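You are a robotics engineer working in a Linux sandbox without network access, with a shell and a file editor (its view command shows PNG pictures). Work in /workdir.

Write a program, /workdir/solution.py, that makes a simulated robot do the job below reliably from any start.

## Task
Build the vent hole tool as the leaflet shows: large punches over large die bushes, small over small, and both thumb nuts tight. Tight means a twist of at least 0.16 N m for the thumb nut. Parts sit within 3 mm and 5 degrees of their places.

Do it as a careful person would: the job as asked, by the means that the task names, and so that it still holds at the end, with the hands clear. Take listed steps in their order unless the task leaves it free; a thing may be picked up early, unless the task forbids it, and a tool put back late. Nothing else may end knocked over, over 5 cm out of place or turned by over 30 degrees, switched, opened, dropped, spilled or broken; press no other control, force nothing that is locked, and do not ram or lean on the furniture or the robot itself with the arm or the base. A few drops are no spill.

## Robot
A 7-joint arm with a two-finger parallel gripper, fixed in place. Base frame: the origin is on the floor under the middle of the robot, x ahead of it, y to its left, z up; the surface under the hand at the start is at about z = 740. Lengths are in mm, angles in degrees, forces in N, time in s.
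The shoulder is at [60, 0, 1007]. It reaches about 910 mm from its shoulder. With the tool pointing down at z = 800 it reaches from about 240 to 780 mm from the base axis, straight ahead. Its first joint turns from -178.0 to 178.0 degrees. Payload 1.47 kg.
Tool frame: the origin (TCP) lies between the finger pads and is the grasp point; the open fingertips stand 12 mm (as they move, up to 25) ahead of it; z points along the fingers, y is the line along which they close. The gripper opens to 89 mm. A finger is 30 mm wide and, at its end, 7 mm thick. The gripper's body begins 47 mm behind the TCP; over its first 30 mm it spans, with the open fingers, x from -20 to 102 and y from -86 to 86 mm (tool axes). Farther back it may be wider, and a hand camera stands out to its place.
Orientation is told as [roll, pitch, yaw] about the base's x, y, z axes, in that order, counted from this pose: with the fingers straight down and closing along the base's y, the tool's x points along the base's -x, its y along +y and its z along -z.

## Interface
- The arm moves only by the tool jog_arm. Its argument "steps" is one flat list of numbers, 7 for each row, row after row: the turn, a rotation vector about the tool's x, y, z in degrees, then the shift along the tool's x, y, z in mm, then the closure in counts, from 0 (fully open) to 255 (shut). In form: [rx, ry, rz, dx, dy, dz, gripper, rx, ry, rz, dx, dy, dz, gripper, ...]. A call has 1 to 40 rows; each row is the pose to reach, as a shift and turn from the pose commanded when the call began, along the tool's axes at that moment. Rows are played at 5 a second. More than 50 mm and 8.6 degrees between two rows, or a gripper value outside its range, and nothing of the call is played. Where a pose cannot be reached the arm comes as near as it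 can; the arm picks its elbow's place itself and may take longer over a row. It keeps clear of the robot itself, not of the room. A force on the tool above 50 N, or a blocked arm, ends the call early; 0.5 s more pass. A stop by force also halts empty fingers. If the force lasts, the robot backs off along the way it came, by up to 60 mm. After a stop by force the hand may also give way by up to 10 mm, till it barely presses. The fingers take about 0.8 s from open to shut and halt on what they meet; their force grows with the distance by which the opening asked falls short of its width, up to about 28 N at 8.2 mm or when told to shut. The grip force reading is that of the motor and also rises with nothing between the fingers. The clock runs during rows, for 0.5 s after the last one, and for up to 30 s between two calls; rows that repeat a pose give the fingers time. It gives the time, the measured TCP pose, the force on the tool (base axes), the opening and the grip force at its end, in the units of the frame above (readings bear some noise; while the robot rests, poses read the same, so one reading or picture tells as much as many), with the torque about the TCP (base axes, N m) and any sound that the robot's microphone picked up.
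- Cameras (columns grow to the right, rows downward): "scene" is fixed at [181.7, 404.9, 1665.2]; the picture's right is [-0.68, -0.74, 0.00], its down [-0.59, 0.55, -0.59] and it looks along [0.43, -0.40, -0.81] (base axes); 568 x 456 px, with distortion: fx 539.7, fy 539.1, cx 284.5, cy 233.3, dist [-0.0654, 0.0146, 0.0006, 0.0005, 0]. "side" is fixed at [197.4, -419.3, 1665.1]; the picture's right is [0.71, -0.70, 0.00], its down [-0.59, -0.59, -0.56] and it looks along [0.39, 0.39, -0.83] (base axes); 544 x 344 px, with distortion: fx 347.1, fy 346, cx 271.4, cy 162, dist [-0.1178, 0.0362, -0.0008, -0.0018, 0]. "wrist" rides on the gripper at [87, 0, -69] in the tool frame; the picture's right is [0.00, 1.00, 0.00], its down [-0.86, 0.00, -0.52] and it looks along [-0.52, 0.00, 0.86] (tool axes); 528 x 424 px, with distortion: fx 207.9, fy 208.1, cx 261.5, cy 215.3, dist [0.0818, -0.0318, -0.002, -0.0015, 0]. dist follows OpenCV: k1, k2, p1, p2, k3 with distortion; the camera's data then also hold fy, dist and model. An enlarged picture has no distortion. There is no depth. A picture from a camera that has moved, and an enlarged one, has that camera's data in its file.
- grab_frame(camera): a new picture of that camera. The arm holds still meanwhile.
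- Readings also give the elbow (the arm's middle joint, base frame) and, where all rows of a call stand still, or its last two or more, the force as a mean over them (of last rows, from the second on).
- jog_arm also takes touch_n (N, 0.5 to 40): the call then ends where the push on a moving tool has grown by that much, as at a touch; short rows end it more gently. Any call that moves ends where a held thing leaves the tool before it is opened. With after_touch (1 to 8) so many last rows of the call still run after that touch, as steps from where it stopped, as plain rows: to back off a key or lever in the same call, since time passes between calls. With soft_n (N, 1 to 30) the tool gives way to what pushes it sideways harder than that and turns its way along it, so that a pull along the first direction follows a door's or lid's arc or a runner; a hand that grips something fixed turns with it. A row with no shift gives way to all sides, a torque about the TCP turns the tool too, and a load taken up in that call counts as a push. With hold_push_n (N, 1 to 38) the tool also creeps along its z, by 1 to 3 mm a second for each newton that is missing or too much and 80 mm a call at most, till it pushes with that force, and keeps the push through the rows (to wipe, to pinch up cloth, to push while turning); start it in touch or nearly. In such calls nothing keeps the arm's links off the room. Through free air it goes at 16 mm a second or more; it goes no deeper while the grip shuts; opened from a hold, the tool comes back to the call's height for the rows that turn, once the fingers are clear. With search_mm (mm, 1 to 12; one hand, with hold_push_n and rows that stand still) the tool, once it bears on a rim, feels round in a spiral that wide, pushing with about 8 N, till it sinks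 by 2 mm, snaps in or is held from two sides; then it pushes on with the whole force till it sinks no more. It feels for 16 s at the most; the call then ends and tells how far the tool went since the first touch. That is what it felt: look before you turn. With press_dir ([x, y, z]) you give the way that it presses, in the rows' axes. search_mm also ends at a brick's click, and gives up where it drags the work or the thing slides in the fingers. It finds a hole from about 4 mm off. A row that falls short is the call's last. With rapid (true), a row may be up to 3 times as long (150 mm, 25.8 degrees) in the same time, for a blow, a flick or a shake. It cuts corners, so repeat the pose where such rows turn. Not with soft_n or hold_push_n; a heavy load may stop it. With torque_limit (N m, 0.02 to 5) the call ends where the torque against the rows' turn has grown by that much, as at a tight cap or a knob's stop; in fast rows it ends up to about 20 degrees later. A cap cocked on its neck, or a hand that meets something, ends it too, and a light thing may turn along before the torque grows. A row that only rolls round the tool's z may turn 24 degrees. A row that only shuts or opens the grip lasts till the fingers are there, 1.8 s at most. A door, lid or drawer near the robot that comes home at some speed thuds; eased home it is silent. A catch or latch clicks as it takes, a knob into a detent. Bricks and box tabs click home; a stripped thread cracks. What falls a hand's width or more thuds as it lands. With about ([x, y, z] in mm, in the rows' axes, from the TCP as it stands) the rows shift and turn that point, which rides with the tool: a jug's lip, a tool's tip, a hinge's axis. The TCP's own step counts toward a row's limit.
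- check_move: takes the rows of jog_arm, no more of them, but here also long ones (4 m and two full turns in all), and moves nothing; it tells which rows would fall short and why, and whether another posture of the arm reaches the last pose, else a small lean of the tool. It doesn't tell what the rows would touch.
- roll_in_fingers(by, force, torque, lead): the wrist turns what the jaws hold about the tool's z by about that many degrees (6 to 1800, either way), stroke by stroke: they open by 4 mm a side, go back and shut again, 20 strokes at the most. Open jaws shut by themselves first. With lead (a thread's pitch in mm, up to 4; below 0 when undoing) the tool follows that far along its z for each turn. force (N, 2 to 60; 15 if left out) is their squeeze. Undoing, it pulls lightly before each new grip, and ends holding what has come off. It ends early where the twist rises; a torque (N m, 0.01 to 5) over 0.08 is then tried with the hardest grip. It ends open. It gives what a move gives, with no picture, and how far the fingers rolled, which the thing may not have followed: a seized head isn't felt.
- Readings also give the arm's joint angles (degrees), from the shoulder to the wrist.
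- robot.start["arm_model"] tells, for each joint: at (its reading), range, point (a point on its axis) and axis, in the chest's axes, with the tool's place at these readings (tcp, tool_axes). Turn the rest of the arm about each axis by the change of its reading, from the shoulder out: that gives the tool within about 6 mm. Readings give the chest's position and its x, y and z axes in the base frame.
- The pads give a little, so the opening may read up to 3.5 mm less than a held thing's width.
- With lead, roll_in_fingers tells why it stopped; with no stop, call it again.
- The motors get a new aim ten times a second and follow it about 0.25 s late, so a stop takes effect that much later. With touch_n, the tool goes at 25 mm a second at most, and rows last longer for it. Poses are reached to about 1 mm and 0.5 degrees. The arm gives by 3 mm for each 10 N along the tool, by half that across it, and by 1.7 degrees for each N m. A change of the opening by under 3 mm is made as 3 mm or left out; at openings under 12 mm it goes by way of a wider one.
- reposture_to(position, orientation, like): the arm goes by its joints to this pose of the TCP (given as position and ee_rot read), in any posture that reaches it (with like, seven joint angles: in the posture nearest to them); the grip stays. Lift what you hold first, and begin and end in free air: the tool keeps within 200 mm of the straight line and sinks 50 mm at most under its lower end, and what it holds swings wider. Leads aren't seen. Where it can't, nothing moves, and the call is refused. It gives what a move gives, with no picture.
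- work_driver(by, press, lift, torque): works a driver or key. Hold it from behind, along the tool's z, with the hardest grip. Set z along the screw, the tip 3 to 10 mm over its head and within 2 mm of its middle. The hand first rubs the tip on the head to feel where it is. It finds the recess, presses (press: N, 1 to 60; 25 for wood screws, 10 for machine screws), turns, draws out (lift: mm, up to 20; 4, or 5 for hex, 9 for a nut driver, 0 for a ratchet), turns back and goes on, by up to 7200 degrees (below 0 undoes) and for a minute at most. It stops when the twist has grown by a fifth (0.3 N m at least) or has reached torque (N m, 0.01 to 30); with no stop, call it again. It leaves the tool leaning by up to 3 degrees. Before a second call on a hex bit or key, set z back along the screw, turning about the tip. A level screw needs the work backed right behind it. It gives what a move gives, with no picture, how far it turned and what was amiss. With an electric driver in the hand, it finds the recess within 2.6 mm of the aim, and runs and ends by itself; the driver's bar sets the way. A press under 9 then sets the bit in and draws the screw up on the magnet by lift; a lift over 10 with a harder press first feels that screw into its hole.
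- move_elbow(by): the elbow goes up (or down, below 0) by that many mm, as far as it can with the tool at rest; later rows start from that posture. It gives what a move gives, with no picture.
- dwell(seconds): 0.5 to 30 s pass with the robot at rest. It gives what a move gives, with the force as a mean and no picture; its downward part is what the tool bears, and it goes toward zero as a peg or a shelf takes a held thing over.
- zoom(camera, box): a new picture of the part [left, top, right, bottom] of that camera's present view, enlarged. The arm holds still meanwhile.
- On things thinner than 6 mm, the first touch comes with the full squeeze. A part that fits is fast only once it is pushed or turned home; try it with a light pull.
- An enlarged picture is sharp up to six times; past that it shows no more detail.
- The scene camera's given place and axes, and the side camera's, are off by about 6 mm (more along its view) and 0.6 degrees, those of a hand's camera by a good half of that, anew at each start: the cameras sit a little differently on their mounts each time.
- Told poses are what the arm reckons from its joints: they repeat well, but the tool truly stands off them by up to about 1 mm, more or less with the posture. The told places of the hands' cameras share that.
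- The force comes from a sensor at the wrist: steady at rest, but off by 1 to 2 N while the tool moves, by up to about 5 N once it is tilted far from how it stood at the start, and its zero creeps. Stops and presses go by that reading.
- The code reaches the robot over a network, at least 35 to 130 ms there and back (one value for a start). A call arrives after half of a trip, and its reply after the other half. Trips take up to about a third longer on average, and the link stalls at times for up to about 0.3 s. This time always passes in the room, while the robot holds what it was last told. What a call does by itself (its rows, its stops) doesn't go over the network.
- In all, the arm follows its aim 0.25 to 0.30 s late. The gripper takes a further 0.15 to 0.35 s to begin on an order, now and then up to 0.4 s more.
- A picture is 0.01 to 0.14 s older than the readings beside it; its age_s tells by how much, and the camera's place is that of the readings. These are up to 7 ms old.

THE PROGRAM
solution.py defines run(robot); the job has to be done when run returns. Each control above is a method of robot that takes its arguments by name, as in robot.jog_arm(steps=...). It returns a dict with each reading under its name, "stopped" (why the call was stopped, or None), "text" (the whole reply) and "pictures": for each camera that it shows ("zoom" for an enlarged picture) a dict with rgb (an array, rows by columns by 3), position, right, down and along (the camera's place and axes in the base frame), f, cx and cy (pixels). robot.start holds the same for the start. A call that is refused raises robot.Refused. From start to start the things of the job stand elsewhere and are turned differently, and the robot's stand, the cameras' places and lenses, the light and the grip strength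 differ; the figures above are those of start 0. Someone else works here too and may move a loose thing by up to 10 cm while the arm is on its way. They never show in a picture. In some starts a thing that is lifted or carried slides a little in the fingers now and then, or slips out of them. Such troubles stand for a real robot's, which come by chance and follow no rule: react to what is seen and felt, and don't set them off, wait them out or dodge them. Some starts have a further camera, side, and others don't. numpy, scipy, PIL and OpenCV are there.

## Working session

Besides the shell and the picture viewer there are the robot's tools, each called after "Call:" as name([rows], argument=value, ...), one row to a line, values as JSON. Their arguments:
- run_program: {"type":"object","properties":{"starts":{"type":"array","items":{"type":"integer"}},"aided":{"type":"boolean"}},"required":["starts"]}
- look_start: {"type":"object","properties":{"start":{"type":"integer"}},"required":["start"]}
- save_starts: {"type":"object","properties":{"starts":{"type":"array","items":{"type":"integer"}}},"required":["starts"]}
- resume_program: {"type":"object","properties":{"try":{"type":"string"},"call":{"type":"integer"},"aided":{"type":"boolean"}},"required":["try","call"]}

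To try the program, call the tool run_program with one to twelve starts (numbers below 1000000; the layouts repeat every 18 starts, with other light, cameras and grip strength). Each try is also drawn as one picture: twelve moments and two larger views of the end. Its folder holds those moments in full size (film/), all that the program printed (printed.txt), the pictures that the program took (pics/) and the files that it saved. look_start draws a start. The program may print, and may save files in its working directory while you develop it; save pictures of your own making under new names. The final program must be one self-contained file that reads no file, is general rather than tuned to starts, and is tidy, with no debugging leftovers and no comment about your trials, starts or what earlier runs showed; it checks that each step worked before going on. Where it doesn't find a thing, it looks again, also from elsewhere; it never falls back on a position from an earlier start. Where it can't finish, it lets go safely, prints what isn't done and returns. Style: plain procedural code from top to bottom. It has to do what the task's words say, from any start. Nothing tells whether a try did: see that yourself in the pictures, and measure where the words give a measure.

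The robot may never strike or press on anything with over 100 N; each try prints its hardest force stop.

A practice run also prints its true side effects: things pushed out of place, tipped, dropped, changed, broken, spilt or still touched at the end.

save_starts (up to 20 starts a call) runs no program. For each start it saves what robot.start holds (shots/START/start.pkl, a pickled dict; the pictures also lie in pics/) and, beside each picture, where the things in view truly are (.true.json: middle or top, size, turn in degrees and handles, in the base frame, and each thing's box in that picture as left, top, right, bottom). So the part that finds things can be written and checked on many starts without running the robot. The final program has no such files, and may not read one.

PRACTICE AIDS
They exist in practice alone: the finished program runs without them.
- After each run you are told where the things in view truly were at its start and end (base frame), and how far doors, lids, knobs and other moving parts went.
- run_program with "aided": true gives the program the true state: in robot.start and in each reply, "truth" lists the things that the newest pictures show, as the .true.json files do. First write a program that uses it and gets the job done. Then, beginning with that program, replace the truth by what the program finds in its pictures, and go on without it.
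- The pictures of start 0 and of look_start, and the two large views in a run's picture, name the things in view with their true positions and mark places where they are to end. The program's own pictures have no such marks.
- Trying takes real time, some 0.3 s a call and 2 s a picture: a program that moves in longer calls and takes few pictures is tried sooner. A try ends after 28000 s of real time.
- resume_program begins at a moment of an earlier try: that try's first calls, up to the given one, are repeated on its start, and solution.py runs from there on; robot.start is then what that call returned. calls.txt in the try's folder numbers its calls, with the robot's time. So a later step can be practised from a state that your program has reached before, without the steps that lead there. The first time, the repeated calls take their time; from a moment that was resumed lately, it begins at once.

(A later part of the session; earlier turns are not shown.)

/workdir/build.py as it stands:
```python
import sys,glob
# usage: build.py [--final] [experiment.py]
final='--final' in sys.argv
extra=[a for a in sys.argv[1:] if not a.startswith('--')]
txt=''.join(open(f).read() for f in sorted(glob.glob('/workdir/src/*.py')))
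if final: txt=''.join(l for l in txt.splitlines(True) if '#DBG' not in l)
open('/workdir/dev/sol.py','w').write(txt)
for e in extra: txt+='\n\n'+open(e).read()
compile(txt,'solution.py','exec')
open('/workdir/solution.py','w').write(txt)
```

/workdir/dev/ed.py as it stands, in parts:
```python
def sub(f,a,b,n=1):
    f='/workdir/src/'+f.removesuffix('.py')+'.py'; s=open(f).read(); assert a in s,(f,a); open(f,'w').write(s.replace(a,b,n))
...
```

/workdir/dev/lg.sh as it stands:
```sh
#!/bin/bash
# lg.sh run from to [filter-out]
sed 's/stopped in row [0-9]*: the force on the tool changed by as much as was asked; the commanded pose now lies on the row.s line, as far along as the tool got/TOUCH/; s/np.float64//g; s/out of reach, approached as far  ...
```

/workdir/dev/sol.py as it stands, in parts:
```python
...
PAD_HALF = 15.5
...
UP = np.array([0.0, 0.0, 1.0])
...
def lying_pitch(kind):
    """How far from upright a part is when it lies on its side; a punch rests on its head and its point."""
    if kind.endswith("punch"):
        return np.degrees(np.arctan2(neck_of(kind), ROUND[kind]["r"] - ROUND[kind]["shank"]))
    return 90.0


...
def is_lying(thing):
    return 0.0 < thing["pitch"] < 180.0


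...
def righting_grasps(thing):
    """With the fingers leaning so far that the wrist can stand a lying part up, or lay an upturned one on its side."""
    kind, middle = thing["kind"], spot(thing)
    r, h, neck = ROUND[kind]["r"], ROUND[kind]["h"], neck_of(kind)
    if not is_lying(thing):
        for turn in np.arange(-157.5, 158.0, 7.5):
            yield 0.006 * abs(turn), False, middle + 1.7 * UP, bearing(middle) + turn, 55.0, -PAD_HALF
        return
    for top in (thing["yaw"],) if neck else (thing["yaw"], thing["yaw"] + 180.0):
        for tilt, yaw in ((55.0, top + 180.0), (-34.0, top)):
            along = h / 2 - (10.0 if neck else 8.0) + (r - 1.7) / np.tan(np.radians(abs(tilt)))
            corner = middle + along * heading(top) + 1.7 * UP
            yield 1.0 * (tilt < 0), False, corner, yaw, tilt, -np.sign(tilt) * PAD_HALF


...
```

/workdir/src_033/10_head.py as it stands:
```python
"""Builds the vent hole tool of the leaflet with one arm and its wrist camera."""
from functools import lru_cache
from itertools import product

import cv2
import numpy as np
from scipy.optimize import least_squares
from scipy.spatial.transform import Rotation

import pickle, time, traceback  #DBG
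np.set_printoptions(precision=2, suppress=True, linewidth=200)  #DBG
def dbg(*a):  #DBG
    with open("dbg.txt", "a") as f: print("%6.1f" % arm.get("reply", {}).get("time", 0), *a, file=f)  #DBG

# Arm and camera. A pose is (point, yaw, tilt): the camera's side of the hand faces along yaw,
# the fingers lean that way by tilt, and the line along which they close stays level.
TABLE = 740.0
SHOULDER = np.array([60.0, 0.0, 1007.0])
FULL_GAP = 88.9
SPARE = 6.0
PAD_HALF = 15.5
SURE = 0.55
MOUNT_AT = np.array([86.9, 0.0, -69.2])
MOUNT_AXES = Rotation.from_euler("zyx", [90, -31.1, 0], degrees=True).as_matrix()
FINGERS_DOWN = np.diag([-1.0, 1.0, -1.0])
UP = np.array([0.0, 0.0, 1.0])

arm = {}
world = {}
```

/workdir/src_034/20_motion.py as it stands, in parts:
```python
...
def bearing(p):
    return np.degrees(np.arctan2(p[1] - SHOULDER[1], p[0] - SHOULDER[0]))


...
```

```bash
cd /workdir; W=190 dev/lg.sh 037_start93 900 1200 | head -70
```

```text
 906.1 STEP 13 small punch try 1 call 0
 928.0  seated -45.0 [-0.33  0.95  0.  ] s0.81
 929.0  seated -45.0 [-0.11 -0.01  0.  ] s0.84
 929.0 seek small punch [' 453.7,-80.4,740.0 y0.0 P180 s0.70', ' 527.0,167.0,740.0 y12.0 P84 s0.37', ' 687.8,626.2,740.0 y0.0 s0.36', ' 800.0,161.0,740.0 y192.0 P84 s0.35']
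 941.1  look small punch 453.7,-80.4,740.0 y0.0 P180 s0.70 -> small punch 453.6,-80.6,740.0 y0.0 P180 s0.60 []
 941.1 STEP 13 small punch try 2 call 32
 942.1  look small punch 453.6,-80.6,740.0 y0.0 P180 s0.60 -> small punch 453.7,-80.5,740.0 y0.0 P180 s0.60 []
 947.1  grasp room 6.0 cost 0.3 turn -46 tilt 55 slide -16 z 1.7 False
 952.6  taken gap 13.6 force 28.4 err [ 0.42 -0.56 -0.08]
 962.6  held [0.1] s0.37 [-1.37  1.45] s0.39 gap 13.6 force 27.8
 966.1  set down small punch 449.3,-111.6,740.0 y224.0 P180 s0.00 [-0.04 -0.16  1.4 ] tilt 55
 970.1 STEP 13 small punch try 3 call 47
 972.9  upright [-134.2, 88.7, 73.8, 148.0, -61.6, 36.8, -53.4] [-141.2, 49.5, 124.7, 155.6, -61.8, 45.7, 43.6]
 980.5   came [-16.0, -29.8, 0.0, 160.7, -0.2, 24.2, 0.0]
 980.5  look small punch 449.3,-111.6,740.0 y224.0 P180 s1.00 -> small punch 448.3,-112.0,740.0 y224.0 P180 s0.59 []
 984.4  grasp room 6.0 cost 0.3 turn -46 tilt 55 slide -16 z 1.7 False
 990.0  taken gap 13.6 force 28.0 err [-0.11 -0.01  0.52]
 994.8  held [0.05] s0.52 [-0.51 -0.39] s0.57 gap 13.6 force 27.7
 998.3  set down small punch 473.7,-134.4,740.0 y192.0 P180 s0.00 [ 0.26 -0.4   1.1 ] tilt 55
1002.7 STEP 13 small punch try 4 call 66
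1002.7  upright [-167.4, -54.5, 121.1, 148.9, -53.3, -91.8, 26.5] [-167.4, -54.5, 121.1, 148.9, -53.3, -91.8, 26.5]
1013.1   came [-19.4, -22.7, 1.7, 155.3, 1.1, 22.7, -0.7]
1013.1  look small punch 473.7,-134.4,740.0 y192.0 P180 s1.00 -> small punch 472.3,-134.2,740.0 y192.0 P180 s0.54 []
1016.4  upright [-19.5, -22.7, 1.7, 155.2, 1.1, 22.7, -0.7] [-102.7, -50.3, 113.0, 164.4, 16.3, -27.9, 60.4]
1024.1   came [-98.5, -64.2, 99.2, 164.0, -22.8, -29.0, 96.5]
1024.1  grasp room 6.0 cost 0.2 turn -31 tilt 55 slide -16 z 1.7 False
1029.7  taken gap 14.0 force 28.1 err [0.27 0.01 0.02]
1033.2  held [2.27] s0.44 [2.29 2.07] s0.34 gap 14.0 force 28.1
1033.2  SLID [2.27]
1034.2  held [0.01] s0.42 [0.56 2.3 ] s0.36 gap 14.0 force 27.7
1037.6  set down small punch 477.2,-168.6,740.0 y158.0 P180 s0.00 [ 0.25 -0.23  2.1 ] tilt 55
1041.9 STEP 13 small punch try 5 call 90
1041.9  upright [-131.8, -84.4, 102.6, 158.8, -24.6, -83.5, 82.4] [-131.8, -84.4, 102.6, 158.8, -24.6, -83.5, 82.4]
1052.9   came [-21.3, -19.6, -0.7, 153.1, -0.9, 21.4, 0.6]
1052.9  look small punch 477.2,-168.6,740.0 y158.0 P180 s1.00 -> small punch 476.5,-169.1,740.0 y158.0 P180 s0.57 []
1055.7  grasp room 6.0 cost 0.0 turn 0 tilt 55 slide -16 z 1.7 False
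1061.3  taken gap 14.0 force 28.2 err [-0.02 -0.52  0.12]
1063.9  held [-4.91] s0.33 [-4.55  0.27] s0.31 gap 14.0 force 27.4
1063.9  swung [-4.55  0.27] s0.31
1063.9  SLID [-4.91]
1065.1  held [-0.06] s0.32 [-0.09  0.01] s0.32 gap 14.0 force 28.0
1065.1  swung [-0.09  0.01] s0.32
1069.6  set down small punch 464.5,-197.3,740.0 y154.0 P180 s0.00 [ 0.1  -0.15 -4.71] tilt 55
1073.7 STEP 13 small punch try 6 call 110
1073.7  upright [-22.9, 25.4, -3.5, 164.1, -1.2, -64.3, 1.8] [-22.9, 25.4, -3.5, 164.1, -1.2, -64.3, 1.8]
1080.1   came [-25.4, -19.5, -0.8, 152.8, -0.6, 21.8, 0.3]
1080.1  look small punch 464.5,-197.3,740.0 y154.0 P180 s1.00 -> small punch 464.7,-196.6,740.0 y154.0 P180 s0.61 []
1082.8  grasp room 6.0 cost 0.0 turn 0 tilt 55 slide -16 z 1.7 False
1088.3  taken gap 14.0 force 27.8 err [-0.62 -0.14  0.32]
1090.8  held [-5.61] s0.45 [-4.87  0.53] s0.39 gap 14.0 force 27.6
1090.8  SLID [-5.61]
1091.8  held [-0.02] s0.44 [0.11 0.13] s0.44 gap 14.0 force 28.0
1096.2  set down small punch 477.2,-168.6,740.0 y158.0 P180 s0.00 [ 0.39 -0.17 -5.71] tilt 55
1100.6 STEP 13 small punch try 7 call 130
1100.6  upright [-23.9, 25.1, 2.0, 164.3, 0.5, -64.2, -0.9] [-23.9, 25.1, 2.0, 164.3, 0.5, -64.2, -0.9]
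1107.0   came [-22.2, -19.5, 0.2, 152.9, 0.0, 21.7, 0.0]
1107.0  look small punch 477.2,-168.6,740.0 y158.0 P180 s1.00 -> small punch 477.5,-168.3,740.0 y158.0 P180 s0.57 []
1109.7  grasp room 6.0 cost 0.0 turn 0 tilt 55 slide -16 z 1.7 False
1115.4  taken gap 14.0 force 27.8 err [-0.16  0.01  0.22]
1117.9  held [-3.54] s0.31 [-2.27  0.91] s0.29 gap 14.0 force 27.8
1117.9  swung [-2.27  0.91] s0.29
1117.9  SLID [-3.54]
1119.2  held [-0.01] s0.29 [0.76 0.74] s0.25 gap 14.0 force 27.8
1119.2  swung [0.76 0.74] s0.25
1123.6  set down small punch 464.5,-197.3,740.0 y154.0 P180 s0.00 [ 0.6  -0.08 -3.64] tilt 55
1127.6 STEP 13 small punch try 8 call 150
1127.6  upright [-22.8, 24.9, -3.2, 164.2, -0.5, -63.9, 1.5] [-22.8, 24.9, -3.2, 164.2, -0.5, -63.9, 1.5]
1134.0   came [-26.0, -19.6, 0.0, 152.9, 0.1, 21.6, -0.1]
1134.0  look small punch 464.5,-197.3,740.0 y154.0 P180 s1.00 -> small punch 464.9,-196.7,740.0 y154.0 P180 s0.63 []
1136.8  grasp room 6.0 cost 0.0 turn 0 tilt 55 slide -16 z 1.7 False
```

```bash
cd /workdir/dev; cat > p.py <<'E'
from ed import *
sub('70_pick','''    if not is_lying(thing):
        for turn in np.arange(-157.5, 158.0, 7.5):
            yield 0.006 * abs(turn), False, middle + 1.7 * UP, bearing(middle) + turn, 55.0, -PAD_HALF
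''','''    if not is_lying(thing):
        tilt = 145.0 - lying_pitch(kind)
        for turn in np.arange(-157.5, 158.0, 7.5):
            yield 0.006 * abs(turn), False, middle + 1.7 * UP, bearing(middle) + turn, tilt, -PAD_HALF
''')
E
python3 p.py; cd ..; python3 build.py dev/wrap.py dev/e_res.py; cat src/60_hand.py | sed -n 1,400p; cat src/20_motion.py
```

```text
# ---------------------------------------------------------------- room for the hand

def box_points(low, high, spacing):
    lines = [np.linspace(a, b, int(np.ceil((b - a) / spacing)) + 1) for a, b in zip(low, high)]
    grid = np.array(np.meshgrid(*lines)).reshape(3, -1).T
    return grid[(grid == low).any(1) | (grid == high).any(1)]


@lru_cache(maxsize=None)
def hand_points(gap):
    """Points on the hand's surface, in the tool frame."""
    return np.vstack([box_points(low, high, 3.0 if high[2] > 0 else 7.0 if high[2] > -70 else 14.0)
                      for low, high in hand_boxes(gap)])


@lru_cache(maxsize=None)
def grip_points(span):
    """The hand shut on something so wide, and opened just clear of it."""
    return np.vstack([hand_points(span + SPARE), hand_points(span)])


def held_points():
    """Points on a box around the held part, in the tool frame."""
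    if arm["held"] is None:
        return np.zeros((0, 3))
    kind, origin, axes = arm["held"]
    half = solids_of(new_thing(kind, 0, 0))[0][2]
    return origin + (box_points(-half, half, 7.0) + half[2] * UP) @ axes.T


def all_things():
    return world["fixed"] + world["built"] + world["loose"]


def things_but(thing):
    return [other for other in all_things() if other is not thing]


def solids_near(p, things, within=300.0):
    return [solid for thing in things for solid in solids_of(thing) if distance_to(solid, p) < within]


def clearance(points, p, axes, solids, most=12.0):
    """The least distance of points that ride with the tool from the solids, counted up to most."""
    placed = p + points @ axes.T
    low, high, least = placed.min(0), placed.max(0), most
    for solid in solids:
        origin, turn, half, _ = solid
        extent = np.abs(turn) @ half + most
        if np.all(origin + extent > low) and np.all(origin - extent < high):
            near = placed[placed[:, 2] < origin[2] + extent[2]]
            near = near[np.all(np.abs(near - origin) < extent, axis=1)]
            if len(near):
                least = min(least, distance_to(solid, near).min())
    return least


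def raised(pose, z):
    """The pose lifted to z, and drawn in as far as the arm's reach needs."""
    p, yaw, tilt = pose
    p = at_height(p, max(z, p[2]))
    while stretch(p, tool_axes(yaw, tilt)) > 645.0 and radius(p) > 300.0:
        p = p - 3.0 * heading(bearing(p))
    return p, yaw, tilt


def lack_of_room(stops, points, solids):
    """By how much a way through these poses comes too near to something, or leaves the arm's reach."""
    lack = 0.0
    for p, axes in (pose for a, b in zip(stops, stops[1:]) for pose in path(a, b, 12.0)):
        yaw = yaw_and_tilt(axes)[0]
        to_end = min(np.linalg.norm((p - end[0])[:2]) + 2 * abs(wrap(yaw - end[1])) for end in (stops[0], stops[-1]))
        room = min(clearance(points, p, axes, solids), forearm_room(p, axes), p[2] + (points @ axes[2]).min() - TABLE)
        lack = max(lack, min(12.0, 1.0 + 0.15 * to_end) - room, stretch(p, axes) - 647.0,
                   200.0 - radius(p - 247.0 * axes[:, 2]))
    return lack


def route(p, yaw, tilt):
    """The rows to a pose, as high above the things as the hand and its load need; if need be, round by mid-reach."""
    start, goal = aimed_pose(), (p, yaw, tilt)
    points = np.vstack([hand_points(round(arm["reply"]["finger_gap"])), held_points()])
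    solids = solids_near(p, all_things(), np.inf)
    angle = (bearing(p) + bearing(start[0])) / 2
    turn = (wrap(start[1] - bearing(start[0])) + wrap(yaw - bearing(p))) / 2
    halfway = polar(500.0, angle, (start[0][2] + p[2]) / 2), angle + turn, (start[2] + tilt) / 2
    ways, far = [], abs(bearing(p) - bearing(start[0])) > 60.0
    for between, z in product(([], [halfway])[int(far):], (0.0, 830.0, 865.0, 905.0, 950.0, 1000.0, 1060.0)):
        lifted = [start] * int(start[0][2] < z - 3) + between + [goal] * int(p[2] < z - 3)
        stops = [start] + [raised(pose, z) for pose in lifted] + [goal]
        ways.append((lack_of_room(stops, points, solids), stops))
        if min(way[0] for way in ways) <= (2.0 if z > 1000.0 else 0.0):
            break
    stops = min(ways, key=lambda way: way[0])[1]
    if min(w[0] for w in ways) > 0: dbg("   travel short", min(w[0] for w in ways), len(ways), start, goal)  #DBG
    return [pose for a, b in zip(stops, stops[1:]) for pose in path(a, b)]


def travel(robot, p, yaw, tilt=0.0):
    """Goes to a pose. An arm that winds itself toward a joint's end is first set straight, high above the table."""
    joints, empty = arm["reply"]["joint angles"], arm["held"] is None
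    wound = empty and (abs(joints[2]) > 75.0 or abs(joints[4]) > 120.0 or joints[5] < 0.0)
    stop = "out of reach" if wound else play(robot, route(p, yaw, tilt))
    if stop == "out of reach" or empty and abs(arm["reply"]["joint angles"][2]) > 110.0:
        dbg(" upright", joints, arm["reply"]["joint angles"])  #DBG
        angle = bearing(arm["aim"][0])
        play(robot, route(*raised(aimed_pose(), 950.0)))
        play(robot, route(polar(500.0, angle, 1065.0), angle, 21.0))
        stand_upright(robot, angle)
        stop = play(robot, route(p, yaw, tilt))
        dbg("  came", arm["reply"]["joint angles"])  #DBG
    if not stop and not arm["exact"]:
        reposture(robot, p, yaw, tilt, arm["reply"]["joint angles"])
    return stop


# ---------------------------------------------------------------- moving the arm

def wrap(angle):
    return (angle + 180.0) % 360.0 - 180.0


def heading(yaw):
    return np.array([np.cos(np.radians(yaw)), np.sin(np.radians(yaw)), 0.0])


def bearing(p):
    return np.degrees(np.arctan2(p[1] - SHOULDER[1], p[0] - SHOULDER[0]))


def radius(p):
    return np.hypot(p[0] - SHOULDER[0], p[1] - SHOULDER[1])


def polar(r, angle, z):
    return np.array([SHOULDER[0], SHOULDER[1], z]) + r * heading(angle)


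def at_height(p, z):
    return np.array([p[0], p[1], z], float)


def turned_by(degrees):
    return cv2.Rodrigues(np.radians(degrees))[0]


def tool_axes(yaw, tilt=0.0):
    out, c, s = heading(yaw), np.cos(np.radians(tilt)), np.sin(np.radians(tilt))
    return np.column_stack([c * out + s * UP, [out[1], -out[0], 0.0], s * out - c * UP])


def told_pose():
    reply = arm["reply"]
    axes = Rotation.from_euler("xyz", reply["ee_rot"], degrees=True).as_matrix() @ FINGERS_DOWN
    return np.array(reply["position"], float), axes


def yaw_and_tilt(axes):
    yaw = np.degrees(np.arctan2(axes[0, 1], -axes[1, 1]))
    return yaw, np.degrees(np.arctan2(axes[2, 0], -axes[2, 2]))


def wrist_of(p, axes):
    """The middle of the wrist for this tool pose: behind the hand, and set off toward the shoulder."""
    behind = p - 247.0 * axes[:, 2]
    aside = axes[:, :2] @ (axes[:, :2].T @ (SHOULDER - behind))
    return behind + 76.0 * aside / np.linalg.norm(aside)


def stretch(p, axes):
    """Distance from the shoulder to the wrist; the arm is straight at 648."""
    return np.linalg.norm(wrist_of(p, axes) - SHOULDER)


def forearm_room(p, axes):
    """The room around the forearm and the wrist's long hinge, which a leaning hand brings low."""
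    wrist = wrist_of(p, axes)
    hinge = wrist + np.outer([-60.0, 0.0, 60.0], np.cross(axes[:, 2], wrist - p) / 76.0)
    if hinge[:, 2].min() > TABLE + 190.0:
        return np.inf
    return distance_from(all_things(), np.linspace(hinge, hinge + 0.25 * (SHOULDER - wrist), 5)).min() - 55.0


def reachable(p, yaw, tilt=0.0):
    axes = tool_axes(yaw, tilt)
    behind = p - 247.0 * axes[:, 2]
    return (215.0 < stretch(p, axes) < 643.0 and radius(behind) > 230.0 and abs(wrap(yaw - bearing(behind))) < 165.0
            and forearm_room(p, axes) > 5.0)


def counts(gap):
    return float(np.clip(255.0 * (1.0 - gap / FULL_GAP), 0, 255))


def take_reply(reply):
    """After a call that ends where it will, the aim is known only as well as the arm tells its pose."""
    arm["reply"] = reply
    arm["aim"], arm["exact"] = told_pose(), False


def is_refused(robot, control, **arguments):
    """Calls a control that moves the arm and takes its reply."""
    try:
        take_reply(control(**arguments))
    except robot.Refused:
        dbg("   refused", traceback.format_exc()[-200:])  #DBG
        return True
    return False


def play(robot, poses, **options):
    """Runs through (point, axes) poses. Returns why the robot stopped, or None."""
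    for first in range(0, len(poses), 40):
        chunk = poses[first:first + 40]
        (p0, axes0), exact = arm["aim"], arm["exact"]
        rows = []
        for p, axes in chunk:
            turn = Rotation.from_matrix(axes0.T @ axes).as_rotvec(degrees=True)
            rows += [*turn, *(axes0.T @ (p - p0)), arm["grip"]]
        if is_refused(robot, robot.jog_arm, steps=[round(float(v), 3) for v in rows], **options):
            return "refused"
        reply = arm["reply"]
        stop = reply["stopped"] or ("out of reach" if "out of reach" in reply["text"] else None)
        if stop and "as much as was asked" not in stop: dbg("   stop:", stop, told_pose()[0] - chunk[-1][0], reply["ft_force"], reply["joint angles"])  #DBG
        if "sound" in reply or "heard" in reply["text"]: dbg("   sound:", reply.get("sound"), reply["text"][-150:].replace("\n", " | "))  #DBG
        if stop and "left the tool" in stop:
            arm["lost"] = True
        if stop:
            return stop
        arm["aim"], arm["exact"] = chunk[-1], exact
    return None


def aimed_pose():
    return (arm["aim"][0], *yaw_and_tilt(arm["aim"][1]))


def path(start, goal, step=45.0):
    """Rows along a straight line, eased at both ends; the hand never turns through the wrist's end stop."""
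    (p0, yaw0, tilt0), (p, yaw, tilt) = start, goal
    turn = wrap(bearing(p) - bearing(p0)) + wrap(yaw - bearing(p)) - wrap(yaw0 - bearing(p0))
    n = int(np.ceil(max(np.linalg.norm(p - p0) / step, np.hypot(turn, tilt - tilt0) / 7.8, 1)))
    parts = np.ones(n) if n == 1 else np.r_[0.5, np.ones(n - 1), 0.4, 0.1]
    return [(p0 + s * (p - p0), tool_axes(yaw0 + s * turn, tilt0 + s * (tilt - tilt0)))
            for s in np.cumsum(parts) / parts.sum()]


def move(robot, p, yaw, tilt=0.0, step=45.0, **options):
    return play(robot, path(aimed_pose(), (p, yaw, tilt), step), **options)


def reposture(robot, p, yaw, tilt, like):
    """Goes to a pose in free air by the joints, in the posture nearest to like."""
    axes = tool_axes(yaw, tilt)
    angles = Rotation.from_matrix(axes @ FINGERS_DOWN).as_euler("xyz", degrees=True)
    if is_refused(robot, robot.reposture_to, position=[float(v) for v in p], orientation=[float(v) for v in angles],
                  like=[float(v) for v in like]):
        return
    if not arm["reply"]["stopped"]:
        arm["aim"], arm["exact"] = (np.array(p, float), axes), True


def stand_upright(robot, angle):
    """Brings the hand high above the table, with the elbow up and the joints far from their ends."""
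    reposture(robot, polar(500.0, angle, 1065.0), angle, 21.0, [angle, 15.0, 0.0, 105.0, 0.0, 60.0, 0.0])


def hold_still(robot, rows=2, **options):
    return play(robot, [arm["aim"]] * rows, **options)


def set_gap(robot, gap):
    arm["grip"] = counts(gap)
    return hold_still(robot, 1)


def rise_by(robot, height, step=20.0):
    p, yaw, tilt = aimed_pose()
    return move(robot, p + height * UP, yaw, tilt, step)


def lower_to(robot, z, step, **options):
    """Straight down in even steps."""
    p, axes = arm["aim"]
    count = max(int(np.ceil((p[2] - z) / step)), 1)
    stop = play(robot, [(at_height(p, h), axes) for h in np.linspace(p[2], z, count + 1)[1:]], **options)
    if stop and "on the row's line" in stop:
        arm["aim"] = (at_height(p, arm["aim"][0][2]), axes)
    return stop


# ---------------------------------------------------------------- taking pictures

def take_view(robot, target, zoom):
    """An enlarged wrist picture about a point, with the tool's pose at that moment."""
    p, axes = told_pose()
    lens = arm["lens"]
    height, width = lens["rgb"].shape[:2]
    ray = MOUNT_AXES.T @ (axes.T @ (target - p) - MOUNT_AT)
    xy = ray[:2] / ray[2]
    r2, (k1, k2) = min(xy @ xy, 2.0), lens["dist"][:2]
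    centre = np.array([lens["cx"], lens["cy"]]) + lens["f"] * xy * (1 + k1 * r2 + k2 * r2 * r2)
    half = np.array([width, height]) / (2.0 * zoom)
    centre = np.clip(centre, half, np.array([width, height]) - half)
    box = [int(round(v)) for v in (*(centre - half), *(centre + half))]
    picture = robot.zoom(camera="wrist", box=box)["pictures"]["zoom"]
    view = {"rgb": picture["rgb"], "f": picture["f"], "centre": np.array([picture["cx"], picture["cy"]]),
            "tool": (p, axes), "gap": arm["reply"]["finger_gap"]}
    with open("log.pkl", "ab") as f: pickle.dump(dict(view, rgb=cv2.imencode(".png", view["rgb"])[1], time=arm["reply"]["time"], joints=arm["reply"]["joint angles"], tag=arm.get("tag"), target=np.array(target), held=arm.get("held")), f)  #DBG
    return view


def pose_to_view(target, yaw, tilt, distance):
    """The TCP's place from which the wrist camera looks straight at a point."""
    axes = tool_axes(yaw, tilt)
    return target - axes @ (MOUNT_AT + distance * MOUNT_AXES[:, 2])
```

Call:
resume_program(try="035_start93", call=590)

```text
start 93: the program ran to its end; ended at 1038 s after 86 calls; force stops 0; side effects: none; picture: runs/038_start93/film.png
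truly, at the start (base frame, mm): large die bush middle [740.0, 177.0, 751.0], turned 74.0 degrees; large spring sleeve middle [671.0, 17.0, 751.0], turned -25.0 degrees; large punch middle [682.0, 164.0, 760.0], turned 126.0 degrees; small die bush middle [584.0, 219.0, 751.0], turned 42.0 degrees; small spring sleeve middle [490.0, -391.0, 751.0], turned -91.0 degrees; small punch middle [505.0, -170.0, 760.0], turned -133.0 degrees; large die bush middle [692.0, 111.0, 751.0], turned -81.0 degrees; large spring sleeve middle [602.0, -183.0, 751.0], turned 97.0 degrees; large punch middle [642.0, -39.0, 760.0], turned -35.0 degrees; small die bush middle [828.0, 286.0, 751.0], turned -27.0 degrees; small spring sleeve middle [620.0, -126.0, 751.0], turned 80.0 degrees; small punch middle [558.0, -148.0, 760.0], turned 104.0 degrees; punch guide middle [471.0, -25.0, 746.0], turned 109.0 degrees; striker bar middle [503.0, 272.0, 745.0], turned -79.0 degrees; brass spacer middle [670.0, 395.0, 747.0], turned 41.0 degrees; buffer ring middle [436.0, 144.0, 744.0], turned 0.0 degrees
truly, at the end (base frame, mm): large spring sleeve middle [560.0, 51.0, 796.0], turned -99.0 degrees; large punch middle [682.0, 164.0, 760.0], turned 126.0 degrees; small spring sleeve middle [560.0, -50.0, 796.0], turned 20.0 degrees; small punch middle [560.0, -50.0, 796.0], turned -52.0 degrees; large spring sleeve middle [560.0, -15.0, 796.0], turned 50.0 degrees; large punch middle [559.0, -15.0, 796.0], turned -84.0 degrees; small spring sleeve middle [560.0, 17.0, 796.0], turned 3.0 degrees; small punch middle [560.0, 17.0, 796.0], turned -131.0 degrees; punch guide middle [560.0, 0.0, 782.0], turned -90.0 degrees; striker bar middle [503.0, 272.0, 745.0], turned -79.0 degrees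; buffer ring middle [436.0, 144.0, 744.0], turned 0.0 degrees; buffer ring middle [816.0, -296.0, 744.0], turned 146.0 degrees; thumb nut middle [487.0, -308.0, 747.0], turned 73.0 degrees; thumb nut middle [538.0, -301.0, 747.0], turned -95.0 degrees; leaflet middle [887.0, -45.0, 873.0], turned -88.0 degrees; punch block middle [670.0, -290.0, 752.0], turned -90.0 degrees
/workdir/runs/035_start93/state0590.pkl 0.5010000000000002
undone []
mem 325 built 14 surveys 6 t 1037.9
```

```bash
cd /workdir; cp -r src src_038; cat src/10_head.py src/15_shapes.py; sed -n '200,300p' src/35_models.py
```

```text
"""Builds the vent hole tool of the leaflet with one arm and its wrist camera.

The arm surveys the table, finds the base and measures the camera's mount on it. Then it works through the
leaflet's steps: it looks closely at a part, grips it, checks how it sits in the fingers, lowers it onto its
seat by touch and looks whether it is there. A part that has fallen or been moved is looked for anew.
"""
from functools import lru_cache
from itertools import product

import cv2
import numpy as np
from scipy.optimize import least_squares
from scipy.spatial.transform import Rotation

import pickle, time, traceback  #DBG
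np.set_printoptions(precision=2, suppress=True, linewidth=200)  #DBG
def dbg(*a):  #DBG
    with open("dbg.txt", "a") as f: print("%6.1f" % arm.get("reply", {}).get("time", 0), *a, file=f)  #DBG

# Arm and camera. A pose is (point, yaw, tilt): the camera's side of the hand faces along yaw,
# the fingers lean that way by tilt, and the line along which they close stays level.
TABLE = 740.0
SHOULDER = np.array([60.0, 0.0, 1007.0])
FULL_GAP = 88.9
SPARE = 6.0
PAD_HALF = 15.5
MOUNT_AT = np.array([86.9, 0.0, -69.2])
MOUNT_AXES = Rotation.from_euler("zyx", [90, -31.1, 0], degrees=True).as_matrix()
FINGERS_DOWN = np.diag([-1.0, 1.0, -1.0])
UP = np.array([0.0, 0.0, 1.0])

# The share of a thing's outline that pictures have to bear out for it to be found beyond doubt.
SURE = 0.55

# What is known of the arm (its last reply, its aim, what it holds) and of the things on the table.
arm = {}
world = {}


def tip_ahead(gap):
    """How far the fingertips stand ahead of the TCP at this opening."""
    return float(np.interp(gap, [0, 21, 32, 42, 55, 68, 89], [24.2, 25.0, 24.8, 24.0, 22.2, 19.2, 12.3]))


def hand_boxes(gap):
    """The hand as boxes in the tool frame: fingers, links, palm; then the upper body, camera and bracket."""
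    tip, half = tip_ahead(gap), gap / 2.0
    boxes = []
    for x, inner, outer, top, bottom in ((15.5, half, half + 7.0, tip - 40, tip),
                                         (9.0, half, half + 13.0, tip - 45, tip - 7),
                                         (14.0, min(half, 0.5 * half + 7.0), half + 19.0, tip - 62, tip - 38),
                                         (8.0, 20.0, half + 36.0, -75.0, tip - 52),
                                         (8.0, 20.0, 56.0 + 0.35 * gap, -90.0, tip - 64)):
        boxes += [([-x, inner, top], [x, outer, bottom]), ([-x, -outer, top], [x, -inner, bottom])]
    boxes += [([-23, -51, -85], [23, 51, -47]), ([-57, -52, -250], [40, 52, -80]),
              ([76, -18, -100], [110, 18, -64]), ([35, -12, -128], [90, 12, -84])]
    return [(np.array(low, float), np.array(high, float)) for low, high in boxes]
def outline_in_place(thing):
    """The outline of a thing, less what the work hides of it."""
    whole, (origin, axes) = outline_of(thing["kind"]), pose_of(thing)
    others = [other for other in world["fixed"] + world["built"] if distance_from([other], spot(thing)) < 100.0
              and (other["kind"] != thing["kind"] or np.linalg.norm(spot(other) - spot(thing)) > 3.0)]

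    def outline(eye):
        points, tangents = whole(eye)
        sight = (eye - points) / np.linalg.norm(eye - points, axis=1, keepdims=True)
        rays = points[:, None] + np.arange(2.0, 110.0, 3.0)[:, None] * sight[:, None]
        shown = distance_from(others, origin + rays @ axes.T).min(1) > -0.3
        return (points[shown], tangents[shown]) if shown.mean() > 0.45 else (points, tangents)

    return outline if thing["z"] > TABLE + 5.0 else whole


def refine(views, thing, reaches, calibrate=False):
    """Fits a thing's place to the pictures and notes how well they bear it out."""
    names = ["x", "y"] + ["yaw"] * (thing["kind"] not in ROUND) + ["z"] * calibrate
    values = fit_edges(views, outline_in_place(thing), lambda v: pose_of({**thing, **dict(zip(names, v))}),
                       [thing[name] for name in names], reaches, calibrate)
    thing.update(zip(names, values))
    thing["support"] = support(views, outline_in_place(thing), *pose_of(thing))
    return thing


def refine_freely(views, thing, reaches):
    """The part with its height and its lean fitted as well, which takes pictures from several sides."""
    kind, middle, axes = thing["kind"], middle_of(thing), pose_of(thing)[1]
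    gains = np.array([2.0, 0.6, 0.6] if kind in BARS else [3.0, 3.0, 0.0])

    def place(values):
        turned = axes @ turned_by(gains * values[3:])
        return middle + values[:3] - SHAPES[kind]["h"] / 2 * turned[:, 2], turned

    values = fit_edges(views, outline_in_place(thing), place, np.zeros(6), reaches)
    fitted = part_about(kind, middle + values[:3], place(values)[1])
    return dict(fitted, support=support(views, outline_in_place(fitted), *place(values)))


def ways_round(bar):
    """A bar in its place, either end first and, for the guide, either side up."""
    signs = ([1, 1, 1], [-1, -1, 1]) + ([1, -1, -1], [-1, 1, -1]) * (bar["kind"] == "punch guide")
    return [part_about(bar["kind"], middle_of(bar), pose_of(bar)[1] * sign) for sign in signs]


def poses_around(views, thing):
    """Poses that a fit may confuse: a round part leaning otherwise, a bar shifted by a hole or turned."""
    kind, middle, axes = thing["kind"], middle_of(thing), pose_of(thing)[1]
    if kind in ROUND:
        return [part_about(kind, middle + shift * axes[:, 2], axes @ turned_by(22.0 * heading(angle)))
                for shift in (-3.0, 0.0, 3.0) for angle in (0.0, 90.0, 180.0, 270.0)]
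    shifts = np.outer(np.arange(-70.0, 71.0, 2.0), axes[:, 0])
    poses = []
    for origin, turned in map(pose_of, ways_round(thing)):
        best = max(shifts, key=lambda shift: support(views, outline_of(kind), origin + shift, turned))
        poses.append(part_about(kind, middle + best, turned))
    return poses


def settle(views, thing):
    """The best of the free fits that begin at a thing's pose and at poses around it."""
    best = refine_freely(views, refine_freely(views, thing, (6.0, 2.0)), (1.5, 0.8, 0.5))
    for _ in range(2):
        fits = [refine_freely(views, refine_freely(views, guess, (3.0, 2.0)), (1.5, 0.8, 0.5))
                for guess in poses_around(views, best)]
        best = max([best] + fits, key=lambda fit: fit["support"])
    return best


def solids_of(thing):
    """A thing as boxes and cylinders: (origin, axes, half sizes, is a cylinder about its z)."""
    origin, axes = pose_of(thing)
    kind = thing["kind"]

    def solid(centre, half, is_round=False, turn=np.eye(3)):
        return origin + axes @ np.array(centre, float), axes @ turn, np.array(half, float), is_round

    if kind in ROUND:
        shape = ROUND[kind]
        return [solid((0, 0, shape["h"] / 2), (shape["r"], shape["r"], shape["h"] / 2), True)]
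    if kind == "leaflet":
        back, high = LEAFLET_SLANT * np.sin(LEAFLET_LEAN), LEAFLET_SLANT * np.cos(LEAFLET_LEAN)
        half = (LEAFLET_WIDTH / 2 + 3, 5, LEAFLET_SLANT / 2 + 3)
        return [solid((0, -back / 2, high / 2), half, turn=Rotation.from_rotvec([LEAFLET_LEAN, 0, 0]).as_matrix()),
                solid((0, -back, high / 4), (LEAFLET_WIDTH / 2 + 3, back / 2, high / 4))]
    shape = OBLONG[kind]
    solids = [solid((0, 0, shape["h"] / 2), (shape["l"] / 2, shape["w"] / 2, shape["h"] / 2))]
    if kind == "base":
        solids.append(solid((0, 0, 4.5), (123, 12, 4.5)))
        solids += [solid((x, 0, POST_TIP / 2), (6, 6, POST_TIP / 2), True) for x in (-POST, POST)]
    return solids


def distance_to(solid, points):
    """Signed distance of points from a solid."""
    origin, axes, half, is_round = solid
    q = np.abs((points - origin) @ axes)
    if is_round:
        excess = np.stack([np.hypot(q[..., 0], q[..., 1]) - half[0], q[..., 2] - half[2]], -1)
    else:
```

```bash
cd /workdir; python3 build.py dev/wrap.py dev/inject.py; python3 -c "import ast;ast.parse(open('solution.py').read())"
```

```text
(no output)
```

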